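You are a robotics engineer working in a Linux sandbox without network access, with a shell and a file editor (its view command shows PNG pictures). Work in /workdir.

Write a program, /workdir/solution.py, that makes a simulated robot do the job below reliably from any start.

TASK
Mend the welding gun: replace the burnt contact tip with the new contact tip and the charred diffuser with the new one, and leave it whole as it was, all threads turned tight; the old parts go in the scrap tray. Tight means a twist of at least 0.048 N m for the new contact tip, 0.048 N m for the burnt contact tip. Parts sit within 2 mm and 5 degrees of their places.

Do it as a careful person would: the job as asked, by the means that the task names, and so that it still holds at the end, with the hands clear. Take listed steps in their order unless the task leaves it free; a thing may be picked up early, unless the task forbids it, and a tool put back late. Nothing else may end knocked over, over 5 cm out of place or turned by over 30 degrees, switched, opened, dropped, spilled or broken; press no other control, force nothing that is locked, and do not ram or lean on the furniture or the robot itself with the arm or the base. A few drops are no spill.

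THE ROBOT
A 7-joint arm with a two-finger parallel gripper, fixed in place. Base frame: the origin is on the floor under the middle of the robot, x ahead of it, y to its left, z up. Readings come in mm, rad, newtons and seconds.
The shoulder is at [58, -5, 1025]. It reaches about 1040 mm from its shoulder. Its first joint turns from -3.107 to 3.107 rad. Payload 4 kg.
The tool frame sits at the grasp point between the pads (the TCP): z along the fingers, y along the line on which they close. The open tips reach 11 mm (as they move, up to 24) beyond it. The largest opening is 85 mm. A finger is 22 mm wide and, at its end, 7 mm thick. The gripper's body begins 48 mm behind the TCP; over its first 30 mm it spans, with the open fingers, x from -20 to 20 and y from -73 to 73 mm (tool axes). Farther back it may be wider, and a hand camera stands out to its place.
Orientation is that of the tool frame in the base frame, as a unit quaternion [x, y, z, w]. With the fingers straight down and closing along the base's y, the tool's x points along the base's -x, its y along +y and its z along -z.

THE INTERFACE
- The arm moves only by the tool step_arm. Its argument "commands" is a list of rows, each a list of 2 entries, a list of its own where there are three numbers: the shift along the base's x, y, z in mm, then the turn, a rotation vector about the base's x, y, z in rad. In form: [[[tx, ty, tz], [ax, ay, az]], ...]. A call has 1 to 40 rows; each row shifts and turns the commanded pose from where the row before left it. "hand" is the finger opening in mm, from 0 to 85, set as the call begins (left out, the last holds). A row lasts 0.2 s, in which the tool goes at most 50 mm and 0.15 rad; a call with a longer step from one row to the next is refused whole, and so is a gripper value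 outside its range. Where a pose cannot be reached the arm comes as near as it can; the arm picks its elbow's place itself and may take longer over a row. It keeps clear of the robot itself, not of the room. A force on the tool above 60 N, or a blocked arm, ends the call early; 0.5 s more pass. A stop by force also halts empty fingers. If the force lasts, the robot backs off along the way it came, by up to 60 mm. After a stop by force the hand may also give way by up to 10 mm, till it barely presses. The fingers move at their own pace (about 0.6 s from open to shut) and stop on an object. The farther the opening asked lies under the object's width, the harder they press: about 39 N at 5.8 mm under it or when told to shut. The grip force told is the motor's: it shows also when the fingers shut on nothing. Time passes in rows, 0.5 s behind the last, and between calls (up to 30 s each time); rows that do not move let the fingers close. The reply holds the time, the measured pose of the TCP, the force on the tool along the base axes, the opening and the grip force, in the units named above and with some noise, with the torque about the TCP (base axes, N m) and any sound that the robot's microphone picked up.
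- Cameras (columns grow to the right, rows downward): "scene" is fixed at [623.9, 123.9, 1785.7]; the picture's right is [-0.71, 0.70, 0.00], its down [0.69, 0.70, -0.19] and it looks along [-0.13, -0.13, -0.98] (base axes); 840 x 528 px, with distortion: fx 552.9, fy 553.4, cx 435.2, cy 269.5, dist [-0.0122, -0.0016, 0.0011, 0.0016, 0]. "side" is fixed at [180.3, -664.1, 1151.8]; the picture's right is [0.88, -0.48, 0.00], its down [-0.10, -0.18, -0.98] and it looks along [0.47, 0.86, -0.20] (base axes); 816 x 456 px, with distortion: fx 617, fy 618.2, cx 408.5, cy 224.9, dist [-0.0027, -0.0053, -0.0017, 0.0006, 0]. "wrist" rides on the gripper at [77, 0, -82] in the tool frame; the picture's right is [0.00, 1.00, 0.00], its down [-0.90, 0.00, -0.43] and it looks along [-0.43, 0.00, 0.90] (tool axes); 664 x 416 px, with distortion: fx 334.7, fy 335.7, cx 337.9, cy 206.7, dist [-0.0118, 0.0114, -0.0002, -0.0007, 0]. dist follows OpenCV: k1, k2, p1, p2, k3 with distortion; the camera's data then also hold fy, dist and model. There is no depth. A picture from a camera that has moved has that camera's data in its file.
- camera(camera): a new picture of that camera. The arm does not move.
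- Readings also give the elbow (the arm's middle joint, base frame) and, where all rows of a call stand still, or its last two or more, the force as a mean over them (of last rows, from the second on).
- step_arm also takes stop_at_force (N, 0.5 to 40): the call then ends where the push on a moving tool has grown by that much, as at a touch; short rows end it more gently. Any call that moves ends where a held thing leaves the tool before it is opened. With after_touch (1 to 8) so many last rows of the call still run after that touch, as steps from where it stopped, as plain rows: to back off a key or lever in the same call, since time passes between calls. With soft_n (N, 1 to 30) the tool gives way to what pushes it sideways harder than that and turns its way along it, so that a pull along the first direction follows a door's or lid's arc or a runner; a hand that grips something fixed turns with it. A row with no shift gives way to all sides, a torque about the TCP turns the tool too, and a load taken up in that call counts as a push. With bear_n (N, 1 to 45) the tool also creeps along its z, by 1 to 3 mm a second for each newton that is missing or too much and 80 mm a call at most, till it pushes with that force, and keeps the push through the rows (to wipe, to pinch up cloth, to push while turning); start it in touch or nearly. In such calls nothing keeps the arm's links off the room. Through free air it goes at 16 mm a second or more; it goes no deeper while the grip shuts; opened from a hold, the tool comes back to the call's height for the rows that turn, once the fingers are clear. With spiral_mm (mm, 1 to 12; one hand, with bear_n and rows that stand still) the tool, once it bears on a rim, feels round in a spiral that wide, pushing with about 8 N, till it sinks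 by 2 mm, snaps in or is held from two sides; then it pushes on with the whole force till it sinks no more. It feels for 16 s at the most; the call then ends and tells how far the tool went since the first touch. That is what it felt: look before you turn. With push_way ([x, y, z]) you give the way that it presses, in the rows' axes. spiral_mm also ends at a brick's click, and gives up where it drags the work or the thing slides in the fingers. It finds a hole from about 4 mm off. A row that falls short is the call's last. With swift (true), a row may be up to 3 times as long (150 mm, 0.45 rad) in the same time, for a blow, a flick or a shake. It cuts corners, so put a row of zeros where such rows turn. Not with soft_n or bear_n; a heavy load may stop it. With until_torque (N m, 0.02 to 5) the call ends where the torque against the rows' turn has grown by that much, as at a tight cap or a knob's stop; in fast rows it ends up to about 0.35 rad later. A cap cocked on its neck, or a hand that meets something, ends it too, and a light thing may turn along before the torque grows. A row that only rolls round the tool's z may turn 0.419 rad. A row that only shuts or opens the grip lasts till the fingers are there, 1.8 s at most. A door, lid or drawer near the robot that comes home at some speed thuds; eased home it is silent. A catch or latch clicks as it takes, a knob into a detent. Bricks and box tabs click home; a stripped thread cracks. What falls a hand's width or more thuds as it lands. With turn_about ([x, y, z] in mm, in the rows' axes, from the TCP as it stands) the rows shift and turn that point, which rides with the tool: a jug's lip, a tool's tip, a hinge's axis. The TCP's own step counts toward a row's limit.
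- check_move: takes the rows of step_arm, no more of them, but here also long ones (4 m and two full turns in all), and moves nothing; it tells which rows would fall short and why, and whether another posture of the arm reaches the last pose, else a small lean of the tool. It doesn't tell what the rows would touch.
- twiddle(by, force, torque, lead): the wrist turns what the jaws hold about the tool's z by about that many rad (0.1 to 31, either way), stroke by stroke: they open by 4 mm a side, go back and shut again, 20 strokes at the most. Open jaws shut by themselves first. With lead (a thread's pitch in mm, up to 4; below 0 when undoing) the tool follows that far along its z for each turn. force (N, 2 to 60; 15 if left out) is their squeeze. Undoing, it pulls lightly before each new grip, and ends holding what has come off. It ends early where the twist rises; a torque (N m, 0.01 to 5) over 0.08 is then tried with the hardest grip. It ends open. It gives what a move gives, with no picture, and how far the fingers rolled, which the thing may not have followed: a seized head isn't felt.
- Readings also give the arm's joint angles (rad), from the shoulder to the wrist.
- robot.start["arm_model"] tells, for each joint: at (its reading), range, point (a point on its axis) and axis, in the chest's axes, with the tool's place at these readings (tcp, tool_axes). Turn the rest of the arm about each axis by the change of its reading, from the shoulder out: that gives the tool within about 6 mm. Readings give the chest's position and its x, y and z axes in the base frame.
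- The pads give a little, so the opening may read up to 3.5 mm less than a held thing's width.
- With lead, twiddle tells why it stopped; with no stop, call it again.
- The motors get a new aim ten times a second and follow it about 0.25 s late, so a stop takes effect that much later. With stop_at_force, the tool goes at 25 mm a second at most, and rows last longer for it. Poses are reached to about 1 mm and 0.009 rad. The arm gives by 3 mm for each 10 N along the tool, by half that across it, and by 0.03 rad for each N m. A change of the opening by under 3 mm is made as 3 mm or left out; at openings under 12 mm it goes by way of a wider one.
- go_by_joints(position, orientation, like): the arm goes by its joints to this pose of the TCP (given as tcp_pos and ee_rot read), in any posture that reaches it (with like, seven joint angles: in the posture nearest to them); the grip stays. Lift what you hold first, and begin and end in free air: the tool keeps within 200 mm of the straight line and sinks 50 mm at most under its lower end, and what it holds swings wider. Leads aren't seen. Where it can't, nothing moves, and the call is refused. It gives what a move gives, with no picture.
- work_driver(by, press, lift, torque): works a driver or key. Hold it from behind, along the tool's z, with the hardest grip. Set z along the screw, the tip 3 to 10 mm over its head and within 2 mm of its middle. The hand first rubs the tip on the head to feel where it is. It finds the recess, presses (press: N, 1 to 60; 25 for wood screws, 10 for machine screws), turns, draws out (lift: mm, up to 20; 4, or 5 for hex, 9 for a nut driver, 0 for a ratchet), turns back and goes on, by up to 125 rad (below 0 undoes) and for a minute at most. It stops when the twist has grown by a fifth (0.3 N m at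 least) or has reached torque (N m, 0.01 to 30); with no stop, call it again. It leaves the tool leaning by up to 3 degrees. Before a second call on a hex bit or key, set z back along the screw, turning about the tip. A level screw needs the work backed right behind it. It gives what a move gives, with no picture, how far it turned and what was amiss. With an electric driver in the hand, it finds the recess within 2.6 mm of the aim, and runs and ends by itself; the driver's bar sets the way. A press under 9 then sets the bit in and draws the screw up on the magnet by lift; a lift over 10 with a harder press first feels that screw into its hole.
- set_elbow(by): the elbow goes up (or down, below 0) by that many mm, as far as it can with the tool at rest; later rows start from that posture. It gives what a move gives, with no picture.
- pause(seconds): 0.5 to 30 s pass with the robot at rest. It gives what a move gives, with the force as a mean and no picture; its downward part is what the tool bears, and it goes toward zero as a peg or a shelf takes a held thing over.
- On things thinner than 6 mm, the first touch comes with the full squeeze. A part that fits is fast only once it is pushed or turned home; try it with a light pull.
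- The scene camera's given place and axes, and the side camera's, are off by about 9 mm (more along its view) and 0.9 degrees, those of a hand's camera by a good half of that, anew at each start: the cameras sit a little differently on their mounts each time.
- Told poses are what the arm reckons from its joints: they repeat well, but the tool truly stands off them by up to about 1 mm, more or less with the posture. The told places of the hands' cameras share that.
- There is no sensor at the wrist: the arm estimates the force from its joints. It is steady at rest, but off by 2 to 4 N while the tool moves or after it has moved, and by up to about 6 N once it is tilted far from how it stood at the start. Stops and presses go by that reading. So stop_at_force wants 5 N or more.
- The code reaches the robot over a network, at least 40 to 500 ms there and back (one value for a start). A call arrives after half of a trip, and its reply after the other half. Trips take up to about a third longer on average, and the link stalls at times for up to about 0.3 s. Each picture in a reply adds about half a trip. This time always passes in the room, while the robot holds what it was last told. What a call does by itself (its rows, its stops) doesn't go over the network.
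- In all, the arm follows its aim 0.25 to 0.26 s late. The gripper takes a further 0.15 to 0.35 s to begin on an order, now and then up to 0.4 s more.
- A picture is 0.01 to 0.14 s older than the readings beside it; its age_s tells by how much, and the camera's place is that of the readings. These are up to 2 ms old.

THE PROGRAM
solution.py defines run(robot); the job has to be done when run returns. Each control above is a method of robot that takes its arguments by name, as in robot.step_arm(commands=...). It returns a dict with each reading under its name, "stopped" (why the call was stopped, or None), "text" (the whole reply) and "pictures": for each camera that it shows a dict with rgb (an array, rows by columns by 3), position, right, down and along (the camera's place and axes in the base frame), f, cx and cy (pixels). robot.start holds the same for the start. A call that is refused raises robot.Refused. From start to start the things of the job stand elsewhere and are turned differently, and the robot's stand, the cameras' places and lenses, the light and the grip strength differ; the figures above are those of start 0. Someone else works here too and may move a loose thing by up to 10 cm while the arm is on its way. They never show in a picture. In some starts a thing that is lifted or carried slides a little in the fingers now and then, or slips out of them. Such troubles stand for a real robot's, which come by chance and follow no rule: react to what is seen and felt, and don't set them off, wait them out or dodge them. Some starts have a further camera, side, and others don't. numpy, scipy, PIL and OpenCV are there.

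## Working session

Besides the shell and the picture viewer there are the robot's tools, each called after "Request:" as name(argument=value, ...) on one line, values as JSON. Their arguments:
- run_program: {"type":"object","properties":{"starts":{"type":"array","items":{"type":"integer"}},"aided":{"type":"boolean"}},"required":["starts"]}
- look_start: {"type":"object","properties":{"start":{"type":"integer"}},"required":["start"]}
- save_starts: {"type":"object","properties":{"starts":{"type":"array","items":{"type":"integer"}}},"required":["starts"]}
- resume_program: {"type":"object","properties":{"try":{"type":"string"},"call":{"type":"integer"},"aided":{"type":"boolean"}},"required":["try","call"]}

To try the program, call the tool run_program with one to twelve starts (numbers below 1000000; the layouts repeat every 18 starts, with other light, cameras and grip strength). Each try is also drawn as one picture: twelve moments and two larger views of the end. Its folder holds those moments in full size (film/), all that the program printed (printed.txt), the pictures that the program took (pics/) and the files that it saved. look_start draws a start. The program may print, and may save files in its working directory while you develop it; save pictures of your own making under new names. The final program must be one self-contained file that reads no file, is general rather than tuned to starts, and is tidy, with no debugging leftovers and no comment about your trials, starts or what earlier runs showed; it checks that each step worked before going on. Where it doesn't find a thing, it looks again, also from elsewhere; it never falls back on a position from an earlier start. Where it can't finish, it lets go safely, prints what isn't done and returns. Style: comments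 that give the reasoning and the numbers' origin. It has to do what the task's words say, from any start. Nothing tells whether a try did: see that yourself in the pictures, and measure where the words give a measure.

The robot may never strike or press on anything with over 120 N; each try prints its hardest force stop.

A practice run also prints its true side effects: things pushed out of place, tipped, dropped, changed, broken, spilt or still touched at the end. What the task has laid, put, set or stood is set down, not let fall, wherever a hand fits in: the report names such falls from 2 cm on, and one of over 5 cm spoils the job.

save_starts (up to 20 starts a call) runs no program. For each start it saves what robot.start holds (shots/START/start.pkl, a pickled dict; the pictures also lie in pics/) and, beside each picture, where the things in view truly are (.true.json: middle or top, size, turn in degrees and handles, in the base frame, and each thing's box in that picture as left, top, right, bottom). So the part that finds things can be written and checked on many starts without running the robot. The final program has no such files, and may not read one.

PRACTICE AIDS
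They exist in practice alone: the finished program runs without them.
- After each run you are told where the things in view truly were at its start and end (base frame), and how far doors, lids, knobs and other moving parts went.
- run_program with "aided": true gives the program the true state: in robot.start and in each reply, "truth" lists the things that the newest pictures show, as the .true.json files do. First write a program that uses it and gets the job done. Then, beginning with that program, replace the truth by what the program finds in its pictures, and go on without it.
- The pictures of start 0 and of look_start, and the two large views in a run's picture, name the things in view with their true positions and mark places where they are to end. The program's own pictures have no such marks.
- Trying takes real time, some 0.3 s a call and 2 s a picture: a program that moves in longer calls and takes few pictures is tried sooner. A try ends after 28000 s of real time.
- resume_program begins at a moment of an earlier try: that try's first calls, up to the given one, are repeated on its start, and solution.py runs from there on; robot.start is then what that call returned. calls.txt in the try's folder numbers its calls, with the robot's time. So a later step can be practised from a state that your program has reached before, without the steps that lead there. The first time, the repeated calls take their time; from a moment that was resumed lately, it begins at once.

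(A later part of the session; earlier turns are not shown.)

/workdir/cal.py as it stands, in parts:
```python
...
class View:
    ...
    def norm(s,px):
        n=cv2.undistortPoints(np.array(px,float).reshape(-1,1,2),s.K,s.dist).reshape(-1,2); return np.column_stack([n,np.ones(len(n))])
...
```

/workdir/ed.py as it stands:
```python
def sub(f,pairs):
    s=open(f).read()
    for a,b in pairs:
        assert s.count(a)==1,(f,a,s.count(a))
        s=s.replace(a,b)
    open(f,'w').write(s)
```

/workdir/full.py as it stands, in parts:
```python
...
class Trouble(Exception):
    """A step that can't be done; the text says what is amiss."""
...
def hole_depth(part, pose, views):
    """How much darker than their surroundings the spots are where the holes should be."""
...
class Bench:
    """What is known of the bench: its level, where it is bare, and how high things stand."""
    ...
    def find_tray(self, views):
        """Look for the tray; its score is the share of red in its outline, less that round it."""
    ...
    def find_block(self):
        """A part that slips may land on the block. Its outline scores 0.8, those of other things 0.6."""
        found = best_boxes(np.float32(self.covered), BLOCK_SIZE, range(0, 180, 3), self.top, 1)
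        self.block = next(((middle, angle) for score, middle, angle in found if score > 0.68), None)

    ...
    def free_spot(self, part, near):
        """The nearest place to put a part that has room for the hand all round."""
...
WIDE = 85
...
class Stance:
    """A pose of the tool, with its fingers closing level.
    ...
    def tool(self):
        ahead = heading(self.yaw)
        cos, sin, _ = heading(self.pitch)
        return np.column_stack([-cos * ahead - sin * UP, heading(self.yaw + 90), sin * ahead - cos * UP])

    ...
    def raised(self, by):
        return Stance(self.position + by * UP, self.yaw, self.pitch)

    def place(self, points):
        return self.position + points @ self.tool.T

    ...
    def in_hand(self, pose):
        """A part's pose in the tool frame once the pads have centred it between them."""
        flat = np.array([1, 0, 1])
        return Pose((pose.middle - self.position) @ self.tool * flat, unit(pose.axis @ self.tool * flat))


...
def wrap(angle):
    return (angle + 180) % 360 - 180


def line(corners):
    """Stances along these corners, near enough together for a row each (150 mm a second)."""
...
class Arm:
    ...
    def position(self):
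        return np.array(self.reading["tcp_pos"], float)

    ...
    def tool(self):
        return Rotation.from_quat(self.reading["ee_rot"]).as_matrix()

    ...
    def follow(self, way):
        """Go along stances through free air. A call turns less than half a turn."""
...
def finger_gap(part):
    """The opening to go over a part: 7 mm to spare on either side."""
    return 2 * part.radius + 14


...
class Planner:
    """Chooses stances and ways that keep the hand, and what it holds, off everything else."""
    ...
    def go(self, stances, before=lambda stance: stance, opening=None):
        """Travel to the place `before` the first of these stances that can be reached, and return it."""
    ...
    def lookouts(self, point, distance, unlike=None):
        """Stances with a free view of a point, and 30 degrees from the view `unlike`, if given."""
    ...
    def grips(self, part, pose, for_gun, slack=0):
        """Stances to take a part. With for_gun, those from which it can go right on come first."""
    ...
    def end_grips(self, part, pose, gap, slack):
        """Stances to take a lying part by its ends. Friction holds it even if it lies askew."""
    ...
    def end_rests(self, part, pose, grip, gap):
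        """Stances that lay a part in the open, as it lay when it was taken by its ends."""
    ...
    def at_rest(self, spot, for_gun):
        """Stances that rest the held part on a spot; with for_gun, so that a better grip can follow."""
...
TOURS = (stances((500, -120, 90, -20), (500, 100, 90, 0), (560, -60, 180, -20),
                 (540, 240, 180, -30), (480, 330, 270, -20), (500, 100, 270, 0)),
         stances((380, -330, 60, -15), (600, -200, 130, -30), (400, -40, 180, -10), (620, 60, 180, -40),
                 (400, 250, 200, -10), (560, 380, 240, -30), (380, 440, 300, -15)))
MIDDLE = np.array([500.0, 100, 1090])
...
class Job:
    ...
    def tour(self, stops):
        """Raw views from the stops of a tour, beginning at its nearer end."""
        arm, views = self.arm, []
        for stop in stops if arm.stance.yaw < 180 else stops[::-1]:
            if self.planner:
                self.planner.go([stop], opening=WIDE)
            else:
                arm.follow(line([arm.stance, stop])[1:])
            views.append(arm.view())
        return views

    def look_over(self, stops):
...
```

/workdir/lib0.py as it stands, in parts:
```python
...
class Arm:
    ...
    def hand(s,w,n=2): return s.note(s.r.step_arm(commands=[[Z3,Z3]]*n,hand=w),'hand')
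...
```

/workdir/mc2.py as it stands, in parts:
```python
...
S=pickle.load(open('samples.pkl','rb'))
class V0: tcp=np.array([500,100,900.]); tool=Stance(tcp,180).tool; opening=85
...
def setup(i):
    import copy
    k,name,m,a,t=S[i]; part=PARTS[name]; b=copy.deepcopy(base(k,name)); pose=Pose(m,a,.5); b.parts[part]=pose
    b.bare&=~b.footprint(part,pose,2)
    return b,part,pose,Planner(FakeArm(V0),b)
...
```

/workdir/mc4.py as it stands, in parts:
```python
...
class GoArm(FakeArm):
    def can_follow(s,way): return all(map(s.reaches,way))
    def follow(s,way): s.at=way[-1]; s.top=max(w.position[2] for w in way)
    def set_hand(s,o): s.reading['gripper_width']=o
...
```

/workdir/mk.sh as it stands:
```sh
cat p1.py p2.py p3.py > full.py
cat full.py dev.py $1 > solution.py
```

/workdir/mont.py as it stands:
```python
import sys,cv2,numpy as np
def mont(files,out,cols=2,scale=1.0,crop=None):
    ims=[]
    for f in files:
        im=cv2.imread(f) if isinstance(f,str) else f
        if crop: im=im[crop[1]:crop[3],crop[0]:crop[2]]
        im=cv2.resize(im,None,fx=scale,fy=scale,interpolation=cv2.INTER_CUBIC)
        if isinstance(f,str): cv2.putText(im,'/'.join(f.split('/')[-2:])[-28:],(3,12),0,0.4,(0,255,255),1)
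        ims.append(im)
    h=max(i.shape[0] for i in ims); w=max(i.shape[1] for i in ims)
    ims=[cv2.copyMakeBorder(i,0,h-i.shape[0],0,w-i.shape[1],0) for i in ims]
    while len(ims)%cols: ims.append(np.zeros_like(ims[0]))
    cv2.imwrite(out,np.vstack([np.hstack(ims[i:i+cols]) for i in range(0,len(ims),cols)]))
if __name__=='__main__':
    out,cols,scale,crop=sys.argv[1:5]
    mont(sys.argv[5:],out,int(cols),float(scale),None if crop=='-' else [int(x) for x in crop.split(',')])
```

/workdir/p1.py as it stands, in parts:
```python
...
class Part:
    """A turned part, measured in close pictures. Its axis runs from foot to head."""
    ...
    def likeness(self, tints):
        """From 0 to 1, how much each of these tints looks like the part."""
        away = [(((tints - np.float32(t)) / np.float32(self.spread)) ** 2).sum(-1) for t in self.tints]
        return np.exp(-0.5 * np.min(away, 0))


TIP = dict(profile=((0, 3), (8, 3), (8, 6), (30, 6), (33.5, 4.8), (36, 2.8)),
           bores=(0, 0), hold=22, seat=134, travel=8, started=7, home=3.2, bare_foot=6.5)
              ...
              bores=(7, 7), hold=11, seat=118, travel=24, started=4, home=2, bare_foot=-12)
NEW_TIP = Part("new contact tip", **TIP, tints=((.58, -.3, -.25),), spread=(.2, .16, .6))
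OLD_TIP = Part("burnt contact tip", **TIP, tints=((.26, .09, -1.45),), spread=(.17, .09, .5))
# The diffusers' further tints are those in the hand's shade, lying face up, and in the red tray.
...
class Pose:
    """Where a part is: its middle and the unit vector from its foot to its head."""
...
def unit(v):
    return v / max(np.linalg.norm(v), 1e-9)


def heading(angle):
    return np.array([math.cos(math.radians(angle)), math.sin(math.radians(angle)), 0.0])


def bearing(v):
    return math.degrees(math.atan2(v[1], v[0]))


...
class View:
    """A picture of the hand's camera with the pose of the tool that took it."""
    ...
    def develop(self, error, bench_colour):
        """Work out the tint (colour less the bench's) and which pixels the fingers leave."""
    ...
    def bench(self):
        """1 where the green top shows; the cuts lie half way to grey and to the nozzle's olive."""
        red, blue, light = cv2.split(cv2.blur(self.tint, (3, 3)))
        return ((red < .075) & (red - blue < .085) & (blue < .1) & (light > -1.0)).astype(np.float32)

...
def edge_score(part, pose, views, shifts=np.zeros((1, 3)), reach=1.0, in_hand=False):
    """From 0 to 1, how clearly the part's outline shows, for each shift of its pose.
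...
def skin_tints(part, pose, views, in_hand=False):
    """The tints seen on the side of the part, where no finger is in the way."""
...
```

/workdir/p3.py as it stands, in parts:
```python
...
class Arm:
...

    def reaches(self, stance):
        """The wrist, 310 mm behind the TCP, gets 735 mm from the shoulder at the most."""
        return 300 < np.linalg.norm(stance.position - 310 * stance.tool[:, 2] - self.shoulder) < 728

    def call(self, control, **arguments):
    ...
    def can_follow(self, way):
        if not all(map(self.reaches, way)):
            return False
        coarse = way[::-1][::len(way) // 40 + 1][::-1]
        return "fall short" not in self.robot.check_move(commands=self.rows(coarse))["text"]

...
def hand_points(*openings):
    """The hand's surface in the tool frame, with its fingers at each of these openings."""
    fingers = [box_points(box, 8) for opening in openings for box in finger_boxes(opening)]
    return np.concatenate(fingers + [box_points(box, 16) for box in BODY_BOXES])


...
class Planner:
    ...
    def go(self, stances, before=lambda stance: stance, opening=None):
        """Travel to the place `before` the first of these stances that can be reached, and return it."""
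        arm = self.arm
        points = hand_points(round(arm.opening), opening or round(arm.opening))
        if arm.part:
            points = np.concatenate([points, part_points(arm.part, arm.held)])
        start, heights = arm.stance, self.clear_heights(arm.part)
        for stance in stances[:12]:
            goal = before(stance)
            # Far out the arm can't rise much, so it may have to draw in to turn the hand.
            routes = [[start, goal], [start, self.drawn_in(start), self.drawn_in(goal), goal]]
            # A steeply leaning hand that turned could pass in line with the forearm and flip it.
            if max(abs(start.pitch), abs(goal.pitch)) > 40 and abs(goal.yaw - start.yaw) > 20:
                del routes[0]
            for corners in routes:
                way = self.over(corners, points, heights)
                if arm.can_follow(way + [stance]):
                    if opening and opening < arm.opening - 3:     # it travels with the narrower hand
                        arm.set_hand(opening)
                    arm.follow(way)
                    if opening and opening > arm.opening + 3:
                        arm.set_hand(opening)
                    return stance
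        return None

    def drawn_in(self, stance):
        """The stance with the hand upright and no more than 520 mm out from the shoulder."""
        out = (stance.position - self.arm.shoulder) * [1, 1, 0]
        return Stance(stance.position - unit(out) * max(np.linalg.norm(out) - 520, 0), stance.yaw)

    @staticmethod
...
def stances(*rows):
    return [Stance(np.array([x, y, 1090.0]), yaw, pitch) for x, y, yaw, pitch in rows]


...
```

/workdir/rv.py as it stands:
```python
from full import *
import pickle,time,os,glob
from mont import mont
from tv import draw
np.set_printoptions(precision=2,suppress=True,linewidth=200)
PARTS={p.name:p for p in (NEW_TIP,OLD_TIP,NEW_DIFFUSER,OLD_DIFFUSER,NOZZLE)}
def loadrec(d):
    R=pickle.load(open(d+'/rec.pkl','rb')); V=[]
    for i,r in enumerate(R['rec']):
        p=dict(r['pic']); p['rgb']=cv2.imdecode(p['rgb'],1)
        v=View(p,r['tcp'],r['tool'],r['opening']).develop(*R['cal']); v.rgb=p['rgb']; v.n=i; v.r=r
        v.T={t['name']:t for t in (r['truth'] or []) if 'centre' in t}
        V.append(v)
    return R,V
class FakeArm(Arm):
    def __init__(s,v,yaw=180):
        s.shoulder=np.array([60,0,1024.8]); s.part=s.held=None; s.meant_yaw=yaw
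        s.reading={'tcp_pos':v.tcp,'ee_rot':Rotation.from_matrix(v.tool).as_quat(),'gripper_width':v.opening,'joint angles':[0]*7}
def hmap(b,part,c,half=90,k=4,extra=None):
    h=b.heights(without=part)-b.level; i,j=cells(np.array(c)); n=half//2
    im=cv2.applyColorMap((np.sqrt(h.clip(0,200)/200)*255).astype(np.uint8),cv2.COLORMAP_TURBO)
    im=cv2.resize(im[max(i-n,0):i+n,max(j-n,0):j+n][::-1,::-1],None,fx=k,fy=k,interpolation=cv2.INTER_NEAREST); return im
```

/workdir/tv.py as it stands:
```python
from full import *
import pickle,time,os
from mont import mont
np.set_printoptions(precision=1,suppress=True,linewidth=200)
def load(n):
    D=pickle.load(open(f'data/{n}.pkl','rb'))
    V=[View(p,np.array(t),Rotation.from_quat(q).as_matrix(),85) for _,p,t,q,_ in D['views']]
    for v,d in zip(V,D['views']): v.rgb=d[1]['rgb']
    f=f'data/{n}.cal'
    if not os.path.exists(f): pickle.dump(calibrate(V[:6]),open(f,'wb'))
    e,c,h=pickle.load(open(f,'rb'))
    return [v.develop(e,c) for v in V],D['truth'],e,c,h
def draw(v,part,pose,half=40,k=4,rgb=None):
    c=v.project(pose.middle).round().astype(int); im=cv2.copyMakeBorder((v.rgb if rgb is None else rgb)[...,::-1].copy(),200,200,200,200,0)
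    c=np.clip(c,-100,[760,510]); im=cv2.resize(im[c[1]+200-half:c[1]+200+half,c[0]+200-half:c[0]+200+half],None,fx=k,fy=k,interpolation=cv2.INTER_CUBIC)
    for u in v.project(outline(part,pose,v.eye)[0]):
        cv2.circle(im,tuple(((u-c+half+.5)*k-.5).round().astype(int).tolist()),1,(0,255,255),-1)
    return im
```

Request:
run_program(starts=[137,138,139,140,141], aided=true)

```text
start 137: the program ran to its end; ended at 678 s after 325 calls; force stops 0; side effects: none; picture: runs/035_start137/film.png
truly, at the start (base frame, mm): new diffuser middle [753.0, -14.0, 751.0], turned -159.0 degrees; new contact tip middle [533.0, 94.0, 746.0], turned -5.0 degrees; gas nozzle middle [630.0, 50.0, 874.0], turned -90.0 degrees; burnt contact tip middle [630.0, 50.0, 892.0], turned -90.0 degrees; scrap tray top [483.0, 308.0, 744.0], turned -69.0 degrees
truly, at the end (base frame, mm): new diffuser middle [790.0, 57.0, 750.0], turned 172.0 degrees; new contact tip middle [484.0, 120.0, 746.0], turned -90.0 degrees; gas nozzle middle [502.0, -22.0, 778.0], turned -89.0 degrees; scrap tray top [483.0, 308.0, 744.0], turned -69.0 degrees; leaflet middle [893.0, -4.0, 873.0], turned -92.0 degrees; scrap tray middle [483.0, 308.0, 754.0], turned -69.0 degrees
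room 1; ok 0; FAILED new diffuser the new diffuser can't be found; The gun is mended and the old parts are in the scrap tray.
cpu 110 elbow 1113 {'LOST': 4, 'LOOK_OVER': 6, 'left the tool': 1, '-> None': 13, 'take #': 7, 'thud': 1, 'blocked': 1}

start 138: the program ran to its end; ended at 1345 s after 617 calls; force stops 0; side effects: none; picture: runs/035_start138/film.png
truly, at the start (base frame, mm): new diffuser middle [761.0, 10.0, 751.0], turned -59.0 degrees; new contact tip middle [602.0, -111.0, 746.0], turned 87.0 degrees; gas nozzle middle [680.0, 150.0, 874.0], turned -90.0 degrees; burnt contact tip middle [680.0, 150.0, 892.0], turned -90.0 degrees; scrap tray top [573.0, 365.0, 744.0], turned -123.0 degrees
truly, at the end (base frame, mm): new diffuser middle [539.0, 145.0, 749.0], turned 45.0 degrees; new contact tip middle [650.0, -181.0, 746.0], turned -135.0 degrees; gas nozzle middle [728.0, 171.0, 753.0], turned -4.0 degrees; scrap tray top [556.0, 376.0, 744.0], turned -125.0 degrees; leaflet middle [969.0, 149.0, 873.0], turned -95.0 degrees; scrap tray middle [556.0, 376.0, 754.0], turned -125.0 degrees
room 0; ok 2; ok 0; ok 0; ok 1; FAILED gas nozzle the gas nozzle can't be found; The gun is mended and the old parts are in the scrap tray.
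cpu 153 elbow 1075 {'LOST': 11, 'LOOK_OVER': 4, 'left the tool': 4, '-> None': 5, 'take #': 13, 'thud': 1, 'blocked': 1}

start 139: the program ran to its end; ended at 801 s after 401 calls; force stops 0; side effects: none; picture: runs/035_start139/film.png
truly, at the start (base frame, mm): new diffuser middle [528.0, 148.0, 751.0], turned 56.0 degrees; new contact tip middle [769.0, -55.0, 746.0], turned -116.0 degrees; gas nozzle middle [630.0, 50.0, 874.0], turned -90.0 degrees; burnt contact tip middle [630.0, 50.0, 892.0], turned -90.0 degrees; scrap tray top [479.0, 304.0, 744.0], turned -108.0 degrees
truly, at the end (base frame, mm): new diffuser middle [482.0, -353.0, 749.0], turned 72.0 degrees; new contact tip middle [660.0, 51.0, 754.0], turned -132.0 degrees; gas nozzle middle [537.0, -60.0, 778.0], turned -90.0 degrees; burnt contact tip middle [630.0, 50.0, 892.0], turned -90.0 degrees; charred diffuser middle [630.0, 50.0, 869.0], turned -91.0 degrees; scrap tray top [479.0, 304.0, 744.0], turned -108.0 degrees; leaflet middle [912.0, 47.0, 873.0], turned -90.0 degrees; scrap tray middle [479.0, 304.0, 754.0], turned -108.0 degrees
room 0; ok 0; ok 1; FAILED new contact tip the new contact tip can't be found; The gun is mended and the old parts are in the scrap tray.
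cpu 127 elbow 1121 {'LOST': 5, 'LOOK_OVER': 5, '-> None': 9, 'take #': 8, 'blocked': 1}

start 140: the program ran to its end; ended at 1083 s after 695 calls; force stops 0; side effects: none; picture: runs/035_start140/film.png
truly, at the start (base frame, mm): new diffuser middle [636.0, -198.0, 751.0], turned -133.0 degrees; new contact tip middle [470.0, -39.0, 746.0], turned -18.0 degrees; gas nozzle middle [580.0, 50.0, 874.0], turned -90.0 degrees; burnt contact tip middle [580.0, 50.0, 892.0], turned -90.0 degrees; scrap tray top [465.0, 211.0, 744.0], turned -105.0 degrees; scrap tray middle [465.0, 211.0, 754.0], turned -105.0 degrees
truly, at the end (base frame, mm): new diffuser middle [504.0, -362.0, 749.0], turned 0.0 degrees; new contact tip middle [460.0, 46.0, 746.0], turned 150.0 degrees; gas nozzle middle [433.0, -190.0, 753.0], turned -120.0 degrees; burnt contact tip middle [580.0, 50.0, 892.0], turned -90.0 degrees; charred diffuser middle [580.0, 50.0, 869.0], turned -90.0 degrees; scrap tray top [465.0, 211.0, 744.0], turned -105.0 degrees; scrap tray middle [465.0, 211.0, 754.0], turned -105.0 degrees; leaflet middle [801.0, 81.0, 873.0], turned -94.0 degrees
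room 0; ok 1; ok 1; ok 1; ok 0; ok 1; ok 1; The gun is mended and the old parts are in the scrap tray.
cpu 130 elbow 1153 {'LOST': 13, 'take #': 17, 'blocked': 1}

start 141: the program ran to its end; ended at 1015 s after 602 calls; force stops 0; side effects: none; picture: runs/035_start141/film.png
truly, at the start (base frame, mm): new diffuser middle [526.0, -38.0, 751.0], turned -9.0 degrees; new contact tip middle [458.0, 129.0, 746.0], turned 18.0 degrees; gas nozzle middle [580.0, 150.0, 874.0], turned -90.0 degrees; burnt contact tip middle [580.0, 150.0, 892.0], turned -90.0 degrees; scrap tray top [432.0, 285.0, 744.0], turned -67.0 degrees
truly, at the end (base frame, mm): new diffuser middle [442.0, 102.0, 749.0], turned 0.0 degrees; new contact tip middle [443.0, 571.0, 746.0], turned 60.0 degrees; gas nozzle middle [429.0, -30.0, 753.0], turned 135.0 degrees; burnt contact tip middle [580.0, 150.0, 892.0], turned -90.0 degrees; charred diffuser middle [580.0, 150.0, 869.0], turned -90.0 degrees; scrap tray top [432.0, 285.0, 744.0], turned -67.0 degrees; scrap tray middle [432.0, 285.0, 754.0], turned -67.0 degrees
room 0; ok 0; ok 1; ok 0; ok 0; ok 0; ok 1; The gun is mended and the old parts are in the scrap tray.
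cpu 117 elbow 1147 {'LOST': 10, 'left the tool': 3, 'take #': 14, 'blocked': 1}
```

```bash
cd /workdir && for s in 137 138 139; do echo "== $s"; grep -E "MOVED" runs/035_start$s/log.txt; n=$(grep -n "^TRIAL" runs/035_start$s/log.txt | cut -d: -f1 | while read k; do if tail -n +$k runs/035_start$s/log.txt | grep -m1 "^RESULT" | grep -q failed; then echo $k; fi; done | tail -1); tail -n +$n runs/035_start$s/log.txt | sed '/^RESULT/q' | grep -v "refine\|shut\|closed\|lifted" | cut -c1-210 | head -26; done; grep -c MOVED runs/035*/log.txt
```

```text
== 137
  MOVED NOZZLE
TRIAL new diffuser at [788.6  57.2 750. ] heading 70 skew 9 pitch 0 [-10.    0.   15.2]
   laid 22.4 [0.3 0.3 0.1]
LOST #284 614s new diffuser
   #286 618s pause {'seconds': 2} [779.0, 59.3, 802.0] F [-0.2, -0.7, -1.6] w 33.2 
  inspect new diffuser -> None
LOOK_OVER #286 618s
   search new diffuser [50, 51, 52, 53, 54, 55] [([790.0, 58.0, 750.0], 'L-99', (0.47)), ([800.0, -52.0, 750.0], 'L-92', (0.33)), ([806.0, -33.0, 750.0], 'L-165', (0.28))] holes 1.09/0.00
  inspect new diffuser -> None
  inspect new diffuser -> None
LOOK_OVER #292 618s
   search new diffuser [56, 57, 58, 59, 60, 61, 62] [([790.0, 58.0, 750.0], 'L-99', (0.46)), ([800.0, -51.0, 750.0], 'L-92', (0.32)), ([806.0, -27.0, 750.0], 'L-168', (0.27))] holes 1.10/0.00
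  inspect new diffuser -> None
  inspect new diffuser -> None
RESULT failed the new diffuser can't be found
== 138
TRIAL gas nozzle at [727.8 171.9 753.8] heading -94 skew -9 pitch 0 [-8.  0.  2.]
   laid 77.6 [ 1.  -0.1  0.9]
LOST #602 1319s gas nozzle
   #604 1324s pause {'seconds': 2} [731.2, 169.9, 805.8] F [0.4, 0.1, 0.2] w 38.7 
  inspect gas nozzle -> None
LOOK_OVER #604 1324s
   search gas nozzle [97, 98, 99, 100, 101, 102] [([729.0, 171.0, 754.0], 'L87', (0.4)), ([726.0, 143.0, 779.0], 'S1', (0.17)), ([731.0, 197.0, 779.0], 'S-1', (0.15))] 
  inspect gas nozzle -> None
LOOK_OVER #610 1324s
   search gas nozzle [103, 104, 105, 106, 107, 108, 109] [([729.0, 171.0, 754.0], 'L87', (0.4)), ([730.0, 201.0, 779.0], 'S-1', (0.17)), ([726.0, 143.0, 779.0], 'S1', (0.17))] 
  inspect gas nozzle -> None
RESULT failed the gas nozzle can't be found
== 139
  MOVED NOZZLE
TRIAL new contact tip at [666.3  45.7 754.5] heading -114 skew -18 pitch 24 [ 0.  -0.  21.9]
   laid 12.0 [-0.3  0.1  0.5]
LOST #373 753s new contact tip
   #375 758s pause {'seconds': 2} [685.8, 26.8, 813.2] F [-3.0, 0.9, -2.8] w 25.6 
  inspect new contact tip -> None
LOOK_OVER #375 758s
   search new contact tip [63, 64, 65, 66, 67, 68] [([661.0, 50.0, 754.0], 'L137', (0.55)), ([669.0, 42.0, 766.0], 'S1', (0.28)), ([664.0, -89.0, 760.0], 'L-0', (0.25))] 
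  inspect new contact tip -> None
  inspect new contact tip -> None
LOOK_OVER #381 758s
   search new contact tip [69, 70, 71, 72, 73, 74, 75] [([661.0, 50.0, 754.0], 'L137', (0.55)), ([669.0, 42.0, 766.0], 'S1', (0.28)), ([664.0, -89.0, 760.0], 'L-1', (0.25))] 
  inspect new contact tip -> None
  inspect new contact tip -> None
RESULT failed the new contact tip can't be found
runs/035_start137/log.txt:1
runs/035_start138/log.txt:0
runs/035_start139/log.txt:1
runs/035_start140/log.txt:1
runs/035_start141/log.txt:1
```

```bash
cd /workdir && cat > mc5.py <<'E'
from mc4 import *
import copy
def cached(b):
    f=b.heights; C={}
    def g(without=None,torch=True,neck=True):
        k=(without,torch,neck)
        if k not in C: C[k]=f(without,torch,neck)
        return C[k]
    b.heights=g
def one(i):
    b,part,pose,_=setup(i); cached(b); arm=GoArm(V0); arm.at=Stance(np.array([500,100,950.]),180); pl=Planner(arm,b)
    class Eye: pass
    last=None; n=0; bad=[]
    def out(tag,held=None):
        at,op=arm.at,arm.opening; trail=copy.copy(getattr(pl,'trail',None))
        def back(): arm.at=at; arm.set_hand(op); arm.part=arm.held=None; pl.trail=copy.copy(trail)
        if not pl.go([Stance(MIDDLE,at.yaw+t) for t in (0,-60,60)]): bad.append(tag+':middle')
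        back()
        if tag!='look' and not pl.go(pl.lookouts(pose.middle,60),opening=WIDE): bad.append(tag+':look')
        back()
        if tag=='side':
            arm.part,arm.held=part,held; arm.set_hand(2*part.radius)
            if not pl.go(pl.at_rest(b.free_spot(part,at.position),True),lambda s:s.raised(20)): bad.append('side:rest')
        back()
    for _ in range(2):
        st=pl.go(pl.lookouts(pose.middle,60,unlike=last),opening=WIDE)
        if st: last=Eye(); last.eye=st.place(View.LENS_AT); n+=1; out('look')
    if n<2: bad.append('look%d'%n)
    gap=min(part.length+14,WIDE); po=functools.partial(poised,part,pose); had=False
    for slack in (0,4):
        g=pl.grips(part,pose,True,slack); had|=bool(g)
        if s:=pl.go(g,po,finger_gap(part)): out('side',s.in_hand(pose)); return i,bad
        g=pl.end_grips(part,pose,gap,slack); had|=bool(g)
        if s:=pl.go(g,po,gap):
            out('end'); arm.set_hand(part.length)
            if not pl.go(pl.end_rests(part,pose,s,gap),lambda s:s.raised(20)): bad.append('end:rest')
            return i,bad
    return i,bad+['no route' if had else 'none']
if __name__=='__main__':
    ids=[i for i,s in enumerate(S) if np.hypot(s[2][0]-60,s[2][1])>590] if len(sys.argv)<2 else [i for i,r in pickle.load(open(sys.argv[1],'rb')) if r]
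    with Pool(2) as P: R=P.map(one,ids,4)
    pickle.dump(R,open('mc_last.pkl','wb'))
    print(len(R),sum(bool(r) for i,r in R),sorted(collections.Counter(x for i,r in R for x in set(r)).items()))
    for i,r in R:
        if r and r!=['none']: print(i,r,S[i][0],S[i][1],S[i][2].round())
E
export OMP_NUM_THREADS=1 OPENBLAS_NUM_THREADS=1 MALLOC_TRIM_THRESHOLD_=400000000 MALLOC_MMAP_THRESHOLD_=400000000; time timeout 570 python mc5.py; cp mc_last.pkl mc_exit.pkl
```

```text
337 19 [('end:middle', 2), ('end:rest', 1), ('look1', 2), ('look:middle', 1), ('no route', 4), ('none', 8), ('side:rest', 2)]
50 ['side:rest'] 1 gas nozzle [704. 149. 753.]
75 ['end:middle', 'end:rest'] 1 new diffuser [680. 165. 750.]
199 ['look1'] 4 new diffuser [764. 237. 750.]
219 ['look:middle'] 5 gas nozzle [725. 253. 753.]
226 ['no route'] 5 new contact tip [673. 208. 747.]
397 ['no route'] 9 new contact tip [679.  69. 747.]
413 ['look1'] 9 new diffuser [905. 332. 750.]
425 ['no route'] 10 gas nozzle [767. 140. 753.]
527 ['no route'] 12 new contact tip [724. 261. 746.]
552 ['side:rest'] 13 gas nozzle [704.  85. 753.]
727 ['end:middle'] 17 gas nozzle [735. 196. 752.]
real	1m1.717s
user	2m1.536s
sys	0m0.381s
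```

```bash
cd /workdir && cat > a40.py <<'E'
from mc5 import *
out=[]
for d,n,name in (('runs/035_start137',50,'new diffuser'),('runs/035_start138',97,'gas nozzle'),('runs/035_start139',63,'new contact tip')):
    R=pickle.load(open(d+'/rec.pkl','rb'))
    def view(n):
        r=R['rec'][n]; p=dict(r['pic']); p['rgb']=cv2.imdecode(p['rgb'],1)
        return View(p,r['tcp'],r['tool'],r['opening']).develop(*R['cal'])
    V=[view(k) for k in range(6)]; b=Bench(V,R['bench'][0]); b.gun=R['bench'][1]; b.find_tray(V); b.find_block()
    v=view(n); yaw=bearing(v.tool[:,1])-90; mid=bearing(v.tcp-[60,0,0])+180; yaw=mid+wrap(yaw-mid)
    pitch=math.degrees(math.atan2(v.tool[:,2]@heading(yaw),-v.tool[2,2]))
    out.append((b,Stance(v.tcp,yaw,pitch).__dict__,v.opening))
pickle.dump(out,open('trap.pkl','wb'))
E
python a40.py; cat > a41.py <<'E'
from mc5 import *
for b,st,op in pickle.load(open('trap.pkl','rb')):
    cached(b); arm=GoArm(V0); at=Stance(st['position'],st['yaw'],st['pitch']); pl=Planner(arm,b); print(at,op)
    def cf(way):
        d=[np.linalg.norm(s.position-310*s.tool[:,2]-arm.shoulder) for s in way]; k=int(np.argmax(d))
        if SHOW: print('     worst %.0f at %d/%d'%(d[k],k,len(d)),way[k].position.round(),round(way[k].yaw),round(way[k].pitch))
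        return max(d)<728
    arm.can_follow=cf
    for o in (WIDE,None):
        SHOW=1; arm.at=at; arm.set_hand(op); print('  tour',o,bool(pl.go(TOURS[0][-1:],opening=o)))
        arm.at=at; arm.set_hand(op); print('  middle',o,bool(pl.go([Stance(MIDDLE,at.yaw)],opening=o)))
        SHOW=0; arm.at=at; arm.set_hand(op); L=pl.lookouts(np.r_[at.position[:2],752],60); print('  look',o,len(L),bool(pl.go(L,opening=o)))
E
python a41.py
```

```text
Stance(position=array([779. ,  59.3, 802. ]), yaw=348.978057052394, pitch=-0.11410517252989946) 33.2
     worst 728 at 0/22 [779.  59. 806.] 349 0
  tour 85 True
     worst 728 at 0/22 [779.  59. 806.] 349 0
  middle 85 True
  look 85 9 True
     worst 728 at 0/22 [779.  59. 806.] 349 0
  tour None True
     worst 728 at 0/22 [779.  59. 806.] 349 0
  middle None True
  look None 9 True
Stance(position=array([731.2, 169.9, 805.8]), yaw=166.10606446364233, pitch=0.5546986804725453) 38.7
     worst 733 at 4/24 [731. 170. 948.] 166 1
     worst 737 at 5/32 [731. 170. 960.] 166 1
  tour 85 False
     worst 733 at 4/22 [731. 170. 948.] 166 1
     worst 737 at 5/27 [731. 170. 960.] 166 1
  middle 85 False
  look 85 18 False
     worst 731 at 4/24 [731. 170. 941.] 166 1
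     worst 737 at 5/32 [731. 170. 960.] 166 1
  tour None False
     worst 730 at 4/22 [731. 170. 938.] 166 1
     worst 737 at 5/27 [731. 170. 960.] 166 1
  middle None False
  look None 18 True
Stance(position=array([685.8,  26.8, 813.2]), yaw=137.75898488642227, pitch=23.806812555050854) 25.6
     worst 749 at 4/29 [686.  27. 943.] 138 24
     worst 753 at 4/33 [686.  27. 958.] 138 24
  tour 85 False
     worst 747 at 4/21 [686.  27. 937.] 138 24
     worst 753 at 4/24 [686.  27. 958.] 138 24
  middle 85 False
  look 85 23 False
     worst 749 at 4/29 [686.  27. 943.] 138 24
     worst 753 at 4/33 [686.  27. 958.] 138 24
  tour None False
     worst 747 at 4/21 [686.  27. 937.] 138 24
     worst 753 at 4/24 [686.  27. 958.] 138 24
  middle None False
  look None 23 False
```

```bash
cd /workdir && cat > e15.py <<'E'
from ed import sub
sub('p3.py',[
('''    def reaches(self, stance):
        """The wrist, 310 mm behind the TCP, gets 735 mm from the shoulder at the most."""
        return 300 < np.linalg.norm(stance.position - 310 * stance.tool[:, 2] - self.shoulder) < 728
''','''    def reaches(self, stance, spare=7):
        """The wrist, 310 mm behind the TCP, gets 735 mm from the shoulder at the most."""
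        return 300 < np.linalg.norm(stance.position - 310 * stance.tool[:, 2] - self.shoulder) < 735 - spare
'''),
('''        if not all(map(self.reaches, way)):
''','''        if not all(self.reaches(stance, spare=2) for stance in way):
'''),
('''        points = hand_points(round(arm.opening), opening or round(arm.opening))
''','''        points = hand_points(min(round(arm.opening), opening or WIDE))
'''),
('''        for stance in stances[:12]:
            goal = before(stance)
            # Far out the arm can't rise much, so it may have to draw in to turn the hand.
            routes = [[start, goal], [start, self.drawn_in(start), self.drawn_in(goal), goal]]
            # A steeply leaning hand that turned could pass in line with the forearm and flip it.
            if max(abs(start.pitch), abs(goal.pitch)) > 40 and abs(goal.yaw - start.yaw) > 20:
                del routes[0]
            for corners in routes:
''','''        # Far out the arm can't rise much. So it may have to draw in to turn the hand,
        # and from behind the gun it has to go sideways first, past the torch.
        for leave, arrive, stance in itertools.product((0, -110, 110), (0, -110, 110), stances[:12]):
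            goal = before(stance)
            routes = [self.way_in(start, leave) + self.way_in(goal, arrive)[::-1]]
            # A steeply leaning hand that turned could pass in line with the forearm and flip it.
            flips = max(abs(start.pitch), abs(goal.pitch)) > 40 and abs(goal.yaw - start.yaw) > 20
            if not (leave or arrive or flips):
                routes.insert(0, [start, goal])
            for corners in routes:
'''),
('''    def drawn_in(self, stance):
        """The stance with the hand upright and no more than 520 mm out from the shoulder."""
        out = (stance.position - self.arm.shoulder) * [1, 1, 0]
        return Stance(stance.position - unit(out) * max(np.linalg.norm(out) - 520, 0), stance.yaw)
''','''    def way_in(self, stance, sideways):
        """Corners from a stance, by a step sideways, to an upright hand within 520 mm of the shoulder."""
        aside = Stance(stance.position + [0, sideways, 0], stance.yaw, stance.pitch)
        out = (aside.position - self.arm.shoulder) * [1, 1, 0]
        drawn_in = Stance(aside.position - unit(out) * max(np.linalg.norm(out) - 520, 0), stance.yaw)
        return [stance, aside, drawn_in] if sideways else [stance, drawn_in]
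'''),
])
sub('mc4.py',[("all(map(s.reaches,way))","all(s.reaches(w,2) for w in way)")])
sub('a41.py',[("max(d)<728","max(d)<733"),("SHOW=1","SHOW=0")])
E
python e15.py; sh mk.sh xw.py; export OMP_NUM_THREADS=1 OPENBLAS_NUM_THREADS=1 MALLOC_TRIM_THRESHOLD_=400000000 MALLOC_MMAP_THRESHOLD_=400000000; python a41.py; time timeout 570 python mc5.py
```

```text
Stance(position=array([779. ,  59.3, 802. ]), yaw=348.978057052394, pitch=-0.11410517252989946) 33.2
  tour 85 True
  middle 85 True
  look 85 9 True
  tour None True
  middle None True
  look None 9 True
Stance(position=array([731.2, 169.9, 805.8]), yaw=166.10606446364233, pitch=0.5546986804725453) 38.7
  tour 85 True
  middle 85 True
  look 85 18 True
  tour None True
  middle None True
  look None 18 True
Stance(position=array([685.8,  26.8, 813.2]), yaw=137.75898488642227, pitch=23.806812555050854) 25.6
  tour 85 False
  middle 85 False
  look 85 23 True
  tour None False
  middle None False
  look None 23 True
337 11 [('look1', 2), ('no route', 1), ('none', 8)]
199 ['look1'] 4 new diffuser [764. 237. 750.]
413 ['look1'] 9 new diffuser [905. 332. 750.]
527 ['no route'] 12 new contact tip [724. 261. 746.]
real	1m1.517s
user	2m1.252s
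sys	0m0.570s
```

```bash
cd /workdir && cat > e16.py <<'E'
from ed import sub
sub('p3.py',[
("aside = Stance(stance.position + [0, sideways, 0], stance.yaw, stance.pitch)","aside = Stance(stance.position + [0, sideways, 0], stance.yaw)"),
('''            if self.planner:
                self.planner.go([stop], opening=WIDE)
            else:
                arm.follow(line([arm.stance, stop])[1:])
            views.append(arm.view())
        return views
''','''            if not self.planner:
                arm.follow(line([arm.stance, stop])[1:])
            elif not self.planner.go([stop], opening=WIDE):
                continue
            views.append(arm.view())
        if not views:
            raise Trouble("the hand can't be brought high over the bench")
        return views
'''),
])
E
python e16.py; sh mk.sh xw.py; export OMP_NUM_THREADS=1 OPENBLAS_NUM_THREADS=1 MALLOC_TRIM_THRESHOLD_=400000000 MALLOC_MMAP_THRESHOLD_=400000000; python a41.py | grep -c False; time timeout 570 python mc5.py; awk 'length>108' full.py; sed -n '/^TRIAL blocked/,/^TRIAL n/p' runs/035_start138/log.txt | grep -v refine | cut -c1-200 | head -20
```

```text
0
337 11 [('look1', 2), ('no route', 1), ('none', 8)]
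199 ['look1'] 4 new diffuser [764. 237. 750.]
413 ['look1'] 9 new diffuser [905. 332. 750.]
527 ['no route'] 12 new contact tip [724. 261. 746.]
TRIAL blocked by nozzle
   search new contact tip [20, 21] [([603.0, -112.0, 747.0], 'L-93', (0.53)), ([600.0, -118.0, 759.0], 'S1', (0.17)), ([691.0, -87.0, 761.0], 'L-1', (0.13))] 
  inspect new contact tip -> (array([ 603.5, -111.7,  747.3]), '0.53', ' err [ 1.5 -0.7  1.3] tilt 90')
take #91 218s new contact tip
  approach 2 opening 26 skew 0 pitch 45 [ 1.2  0.  27.4]
   shut 12.5 [1.8, 1.2, -0.6]
  grip new contact tip [ 601.2 -134.2  767.4] yaw 88 pitch 45 w 12.5 f 50 [ 0.6 -0.  27.8] 45
park #105 249s
   in hand new contact tip 23 exp [ 0.6 -0.  27.8] 45.0 got [ 0.9  0.  29.2] 38.4 0.25 true [-0.7  0.3 31.6] 1
  carry -> (array([ 613.3, -214.7,  781.7]), 45, -38) [ 0.1  1.3  0.9  0.7 -0.3  1.6 -2. ]
   #111 262s step_arm {'stop_at_force': 7} [613.8, -214.9, 784.1] F [-0.4, -2.4, -0.6] w 12.0 stopped in row 7: touch
   search new contact tip [24, 25] [([601.0, -227.0, 759.0], 'S1', (0.27)), ([595.0, -216.0, 747.0], 'L116', (0.13)), ([658.0, -111.0, 759.0], 'S1', (0.02))] 
  inspect new contact tip -> None
LOOK_OVER #120 278s
   search new contact tip [26, 27, 28, 29, 30, 31] [([602.0, -226.0, 759.0], 'S1', (0.34)), ([605.0, -238.0, 747.0], 'L-77', (0.23)), ([686.0, -4.0, 761.0], 'L78', (0.15))] 
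   search new contact tip [32, 33] [([601.0, -227.0, 759.0], 'S1', (0.35)), ([602.0, -240.0, 747.0], 'L94', (0.12)), ([574.0, -128.0, 747.0], 'L-141', (0.01))] 
  inspect new contact tip -> (array([ 601.5, -227.1,  759.3]), '0.35', ' err [ 0.5 -0.1  1.3] tilt 0')
   search new contact tip [34, 35] [([602.0, -227.0, 759.0], 'S1', (0.31)), ([602.0, -219.0, 747.0], 'L-92', (0.13)), ([558.0, -130.0, 759.0], 'S1', (0.02))] 
  inspect new contact tip -> (array([ 602. , -227. ,  759.3]), '0.31', ' err [ 1.  -0.   1.3] tilt 0')
take #150 346s new contact tip
real	1m0.932s
user	1m59.976s
sys	0m0.475s
```

```bash
cd /workdir && cat > a42.py <<'E'
from rv import *
import collections
rows=[]
for d in sorted(glob.glob('runs/02[4-9]_*')+glob.glob('runs/03[0-5]_*')):
    if not os.path.exists(d+'/rec.pkl'): continue
    R=pickle.load(open(d+'/rec.pkl','rb'))
    def view(n):
        r=R['rec'][n]; p=dict(r['pic']); p['rgb']=cv2.imdecode(p['rgb'],1)
        v=View(p,r['tcp'],r['tool'],r['opening']).develop(*R['cal']); v.T={t['name']:t for t in (r['truth'] or []) if 'centre' in t}; return v
    for e in R['log']:
        if e[0]=='search' and e[3] is not None and e[7]:
            part=PARTS[e[1]]; vs=[view(n) for n in e[2]]; t=vs[-1].T.get(e[1]) or vs[0].T.get(e[1])
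            for m,a,s in e[7][:3]:
                dist=np.linalg.norm(m-t['centre']) if t else 999
                good=dist<4 and (abs(a[2])>.7)==(t['tilt']<45 or t['tilt']>135)
                if not good and (dist<40 or s<.12): continue
                p=Pose(m,a)
                rows.append(dict(run=d[5:],part=e[1],views=e[2],m=m,good=good,standing=p.standing,off=np.linalg.norm((m-e[3])[:2]),edge=edge_score(part,p,vs)[0],ti=skin_tints(part,p,vs),
                   holes=hole_depth(part,p,vs) if part.holes else 1))
pickle.dump(rows,open('all.pkl','wb')); print(len(rows))
E
python a42.py; cat > a43.py <<'E'
from rv import *
rows=[r for r in pickle.load(open('all.pkl','rb')) if r['off']<35 and r['holes']>.06 and len(r['ti'])]
for n,part in PARTS.items():
  for good,st in ((1,0),(1,1),(0,0),(0,1)):
    q=[r for r in rows if r['part']==n and r['good']==good and r['standing']==st]
    if not q: continue
    s=np.array([r['edge']*part.likeness(r['ti']).mean()**.5 for r in q])
    print(n[:12],'true' if good else 'false','LS'[st],len(q),'score',np.percentile(s,[0,5,50,95,100]),'edge',np.percentile([r['edge'] for r in q],[0,50,100]), np.percentile(np.concatenate([r['ti'] for r in q]),[20,50,80],axis=0).T.round(2).tolist() if good else '')
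E
python a43.py
```

```text
1565
new contact  true L 197 score [0.29 0.42 0.49 0.54 0.56] edge [0.51 0.69 0.73] [[0.57, 0.66, 0.72], [-0.47, -0.39, -0.28], [-0.8, -0.46, 0.01]]
new contact  true S 3 score [0.27 0.28 0.31 0.34 0.35] edge [0.61 0.61 0.62] [[0.27, 0.43, 0.54], [-0.51, -0.39, -0.21], [-0.94, -0.78, -0.63]]
new contact  false L 1 score [0.19 0.19 0.19 0.19 0.19] edge [0.39 0.39 0.39] 
burnt contac true L 23 score [0.33 0.36 0.41 0.48 0.5 ] edge [0.49 0.6  0.64] [[0.18, 0.2, 0.23], [0.08, 0.1, 0.11], [-1.13, -0.89, -0.72]]
burnt contac true S 139 score [0.36 0.41 0.47 0.51 0.54] edge [0.48 0.61 0.64] [[0.25, 0.32, 0.44], [0.06, 0.09, 0.11], [-1.41, -1.22, -1.02]]
burnt contac false S 3 score [0.29 0.3  0.33 0.33 0.33] edge [0.49 0.49 0.49] 
new diffuser true L 51 score [0.43 0.44 0.5  0.55 0.61] edge [0.46 0.54 0.64] [[0.15, 0.16, 0.17], [0.07, 0.09, 0.1], [0.33, 0.52, 0.61]]
new diffuser true S 103 score [0.37 0.47 0.51 0.56 0.56] edge [0.5  0.56 0.6 ] [[0.13, 0.14, 0.15], [0.02, 0.04, 0.06], [-0.29, -0.07, 0.09]]
new diffuser false L 4 score [0.18 0.18 0.23 0.28 0.28] edge [0.21 0.31 0.36] 
new diffuser false S 1 score [0.53 0.53 0.53 0.53 0.53] edge [0.58 0.58 0.58] 
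charred diff true L 11 score [0.38 0.39 0.45 0.51 0.53] edge [0.51 0.56 0.61] [[0.27, 0.32, 0.33], [-0.05, -0.03, 0.01], [-0.73, -0.54, -0.4]]
charred diff true S 148 score [0.17 0.26 0.51 0.57 0.59] edge [0.34 0.61 0.65] [[0.33, 0.36, 0.4], [-0.02, 0.01, 0.03], [-1.21, -1.0, -0.84]]
charred diff false L 10 score [0.13 0.13 0.17 0.23 0.25] edge [0.26 0.34 0.41] 
charred diff false S 2 score [0.18 0.19 0.34 0.49 0.5 ] edge [0.35 0.48 0.6 ] 
gas nozzle true L 58 score [0.27 0.29 0.33 0.38 0.4 ] edge [0.32 0.4  0.51] [[0.16, 0.19, 0.21], [-0.0, 0.04, 0.08], [-0.39, -0.01, 0.45]]
gas nozzle true S 181 score [0.16 0.36 0.41 0.44 0.47] edge [0.18 0.45 0.51] [[0.01, 0.03, 0.04], [-0.1, -0.09, -0.08], [-0.61, -0.51, -0.43]]
gas nozzle false L 8 score [0.13 0.13 0.15 0.24 0.27] edge [0.15 0.26 0.32] 
gas nozzle false S 10 score [0.12 0.13 0.14 0.18 0.18] edge [0.16 0.25 0.31] 
```

```bash
cd /workdir && cat > e17.py <<'E'
from ed import sub
sub('p1.py',[
('''NEW_TIP = Part("new contact tip", **TIP, tints=((.58, -.3, -.25),), spread=(.2, .16, .6))
''','''# The bright tip's second tint is the one it has standing, when it mirrors the bench.
NEW_TIP = Part("new contact tip", **TIP, tints=((.58, -.3, -.25), (.42, -.44, -.8)), spread=(.2, .16, .6))
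'''),
])
E
python e17.py; sh mk.sh xw.py; cat >> a43.py <<'E'
for r in rows:
    part=PARTS[r['part']]; s=r['edge']*part.likeness(r['ti']).mean()**.5
    if (r['good'] and s<part.sure+.02) or (not r['good'] and s>part.sure-.03): print(r['run'],r['part'],r['views'],r['m'].round(),r['good'],'LS'[int(r['standing'])],'%.2f edge %.2f'%(s,r['edge']),np.median(r['ti'],0))
E
python a43.py | grep -v "^burnt\|^new diff\|^charred\|^gas"
```

```text
new contact  true L 197 score [0.3  0.44 0.51 0.55 0.57] edge [0.51 0.69 0.73] [[0.57, 0.66, 0.72], [-0.47, -0.39, -0.28], [-0.8, -0.46, 0.01]]
new contact  true S 3 score [0.45 0.45 0.46 0.47 0.47] edge [0.61 0.61 0.62] [[0.27, 0.43, 0.54], [-0.51, -0.39, -0.21], [-0.94, -0.78, -0.63]]
new contact  false L 1 score [0.2 0.2 0.2 0.2 0.2] edge [0.39 0.39 0.39] 
026_start36 charred diffuser [30, 31] [522. 144. 751.] True S 0.26 edge 0.53 [ 0.49  0.   -1.01]
026_start36 charred diffuser [38, 39] [522. 144. 751.] True S 0.22 edge 0.53 [ 0.79  0.01 -0.9 ]
026_start36 charred diffuser [45, 46] [522. 143. 751.] True S 0.26 edge 0.53 [ 0.52 -0.   -1.07]
026_start36 charred diffuser [53, 54] [522. 143. 751.] True S 0.23 edge 0.54 [ 0.79  0.   -1.  ]
026_start36 charred diffuser [57, 58] [522. 143. 751.] True S 0.25 edge 0.52 [ 0.51 -0.   -1.04]
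026_start36 charred diffuser [66, 67] [522. 143. 751.] True S 0.17 edge 0.50 [ 0.74  0.   -0.98]
026_start36 charred diffuser [70, 71] [522. 143. 751.] True S 0.25 edge 0.51 [ 0.52  0.   -0.98]
026_start36 new contact tip [83, 84] [598.  51. 746.] True L 0.30 edge 0.51 [ 0.43 -0.15 -0.42]
026_start42 burnt contact tip [62, 63] [484. 179. 761.] False S 0.33 edge 0.49 [ 0.31  0.02 -1.24]
026_start42 burnt contact tip [62, 63] [484. 179. 761.] False S 0.33 edge 0.49 [ 0.31  0.02 -1.24]
027_start36 burnt contact tip [58, 59] [675. 245. 766.] False S 0.29 edge 0.49 [ 0.49  0.17 -1.29]
027_start38 new diffuser [50, 51] [697.  -3. 749.] False L 0.28 edge 0.30 [0.14 0.07 0.36]
027_start43 gas nozzle [10, 11] [444. -57. 778.] True S 0.16 edge 0.18 [ 0.03 -0.08 -0.49]
027_start43 charred diffuser [16, 17] [443. 141. 751.] False S 0.50 edge 0.60 [ 0.28 -0.03 -1.08]
027_start44 new diffuser [28, 29] [522. 197. 751.] False S 0.53 edge 0.58 [ 0.12  0.05 -0.11]
028_start18 charred diffuser [57, 58] [507. 229. 756.] True S 0.20 edge 0.38 [ 0.55  0.06 -0.71]
028_start25 gas nozzle [10, 11] [394.  13. 780.] True S 0.25 edge 0.29 [ 0.01 -0.1  -0.55]
029_start33 gas nozzle [38, 39] [488.  44. 778.] True S 0.24 edge 0.29 [ 0.02 -0.09 -0.62]
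030_start102 gas nozzle [34, 35] [586.  46. 778.] True S 0.23 edge 0.27 [ 0.01 -0.11 -0.5 ]
030_start105 gas nozzle [39, 40] [488.  46. 780.] True S 0.20 edge 0.22 [ 0.03 -0.08 -0.46]
030_start105 charred diffuser [49, 50] [472. 255. 757.] True S 0.21 edge 0.34 [ 0.69  0.05 -0.76]
034_start135 gas nozzle [31, 32] [ 748. -145.  752.] False L 0.27 edge 0.32 [0.16 0.08 0.29]
```

```bash
cd /workdir && for x in "027_start43 10, 11" "028_start25 10, 11" "029_start33 38, 39" "030_start102 34, 35" "030_start105 39, 40" "030_start105 49, 50" "028_start18 57, 58"; do set -- $x; grep "search.*\[$2 $3\]" runs/$1/log.txt | cut -c1-170; done; grep -c "> None" runs/02[89]*/log.txt runs/03[01]*/log.txt | grep -v ":0"
```

```text
   search gas nozzle [10, 11] [([444.0, -62.0, 778.0], 'S1', (0.43)), ([444.0, -57.0, 778.0], 'S-1', (0.16)), ([439.0, -37.0, 753.0], 'L-83', (0.11))] 
   search gas nozzle [10, 11] [([394.0, 13.0, 780.0], 'S1', (0.4)), ([279.0, 78.0, 754.0], 'L-94', (0.28)), ([394.0, 13.0, 780.0], 'S-1', (0.25))] 
   search gas nozzle [38, 39] [([488.0, 44.0, 778.0], 'S1', (0.41)), ([488.0, 44.0, 778.0], 'S-1', (0.24)), ([463.0, 42.0, 752.0], 'L1', (0.09))] 
   search gas nozzle [34, 35] [([586.0, 46.0, 778.0], 'S1', (0.39)), ([586.0, 46.0, 778.0], 'S-1', (0.23)), ([586.0, 70.0, 752.0], 'L-89', (0.1))] 
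   search gas nozzle [39, 40] [([485.0, 46.0, 780.0], 'S1', (0.37)), ([488.0, 46.0, 780.0], 'S-1', (0.2)), ([485.0, 31.0, 754.0], 'L91', (0.12))] 
   search charred diffuser [49, 50] [([443.0, 259.0, 757.0], 'S1', (0.21)), ([472.0, 255.0, 757.0], 'S1', (0.21)), ([413.0, 318.0, 755.0], 'L6', (0.19))] 
   search charred diffuser [57, 58] [([507.0, 229.0, 756.0], 'S1', (0.2)), ([525.0, 205.0, 756.0], 'S1', (0.2)), ([525.0, 205.0, 756.0], 'S-1', (0.2))] 
runs/028_start18/log.txt:2
runs/030_start105/log.txt:1
runs/030_start110/log.txt:1
runs/030_start30/log.txt:1
runs/031_start119/log.txt:5
```

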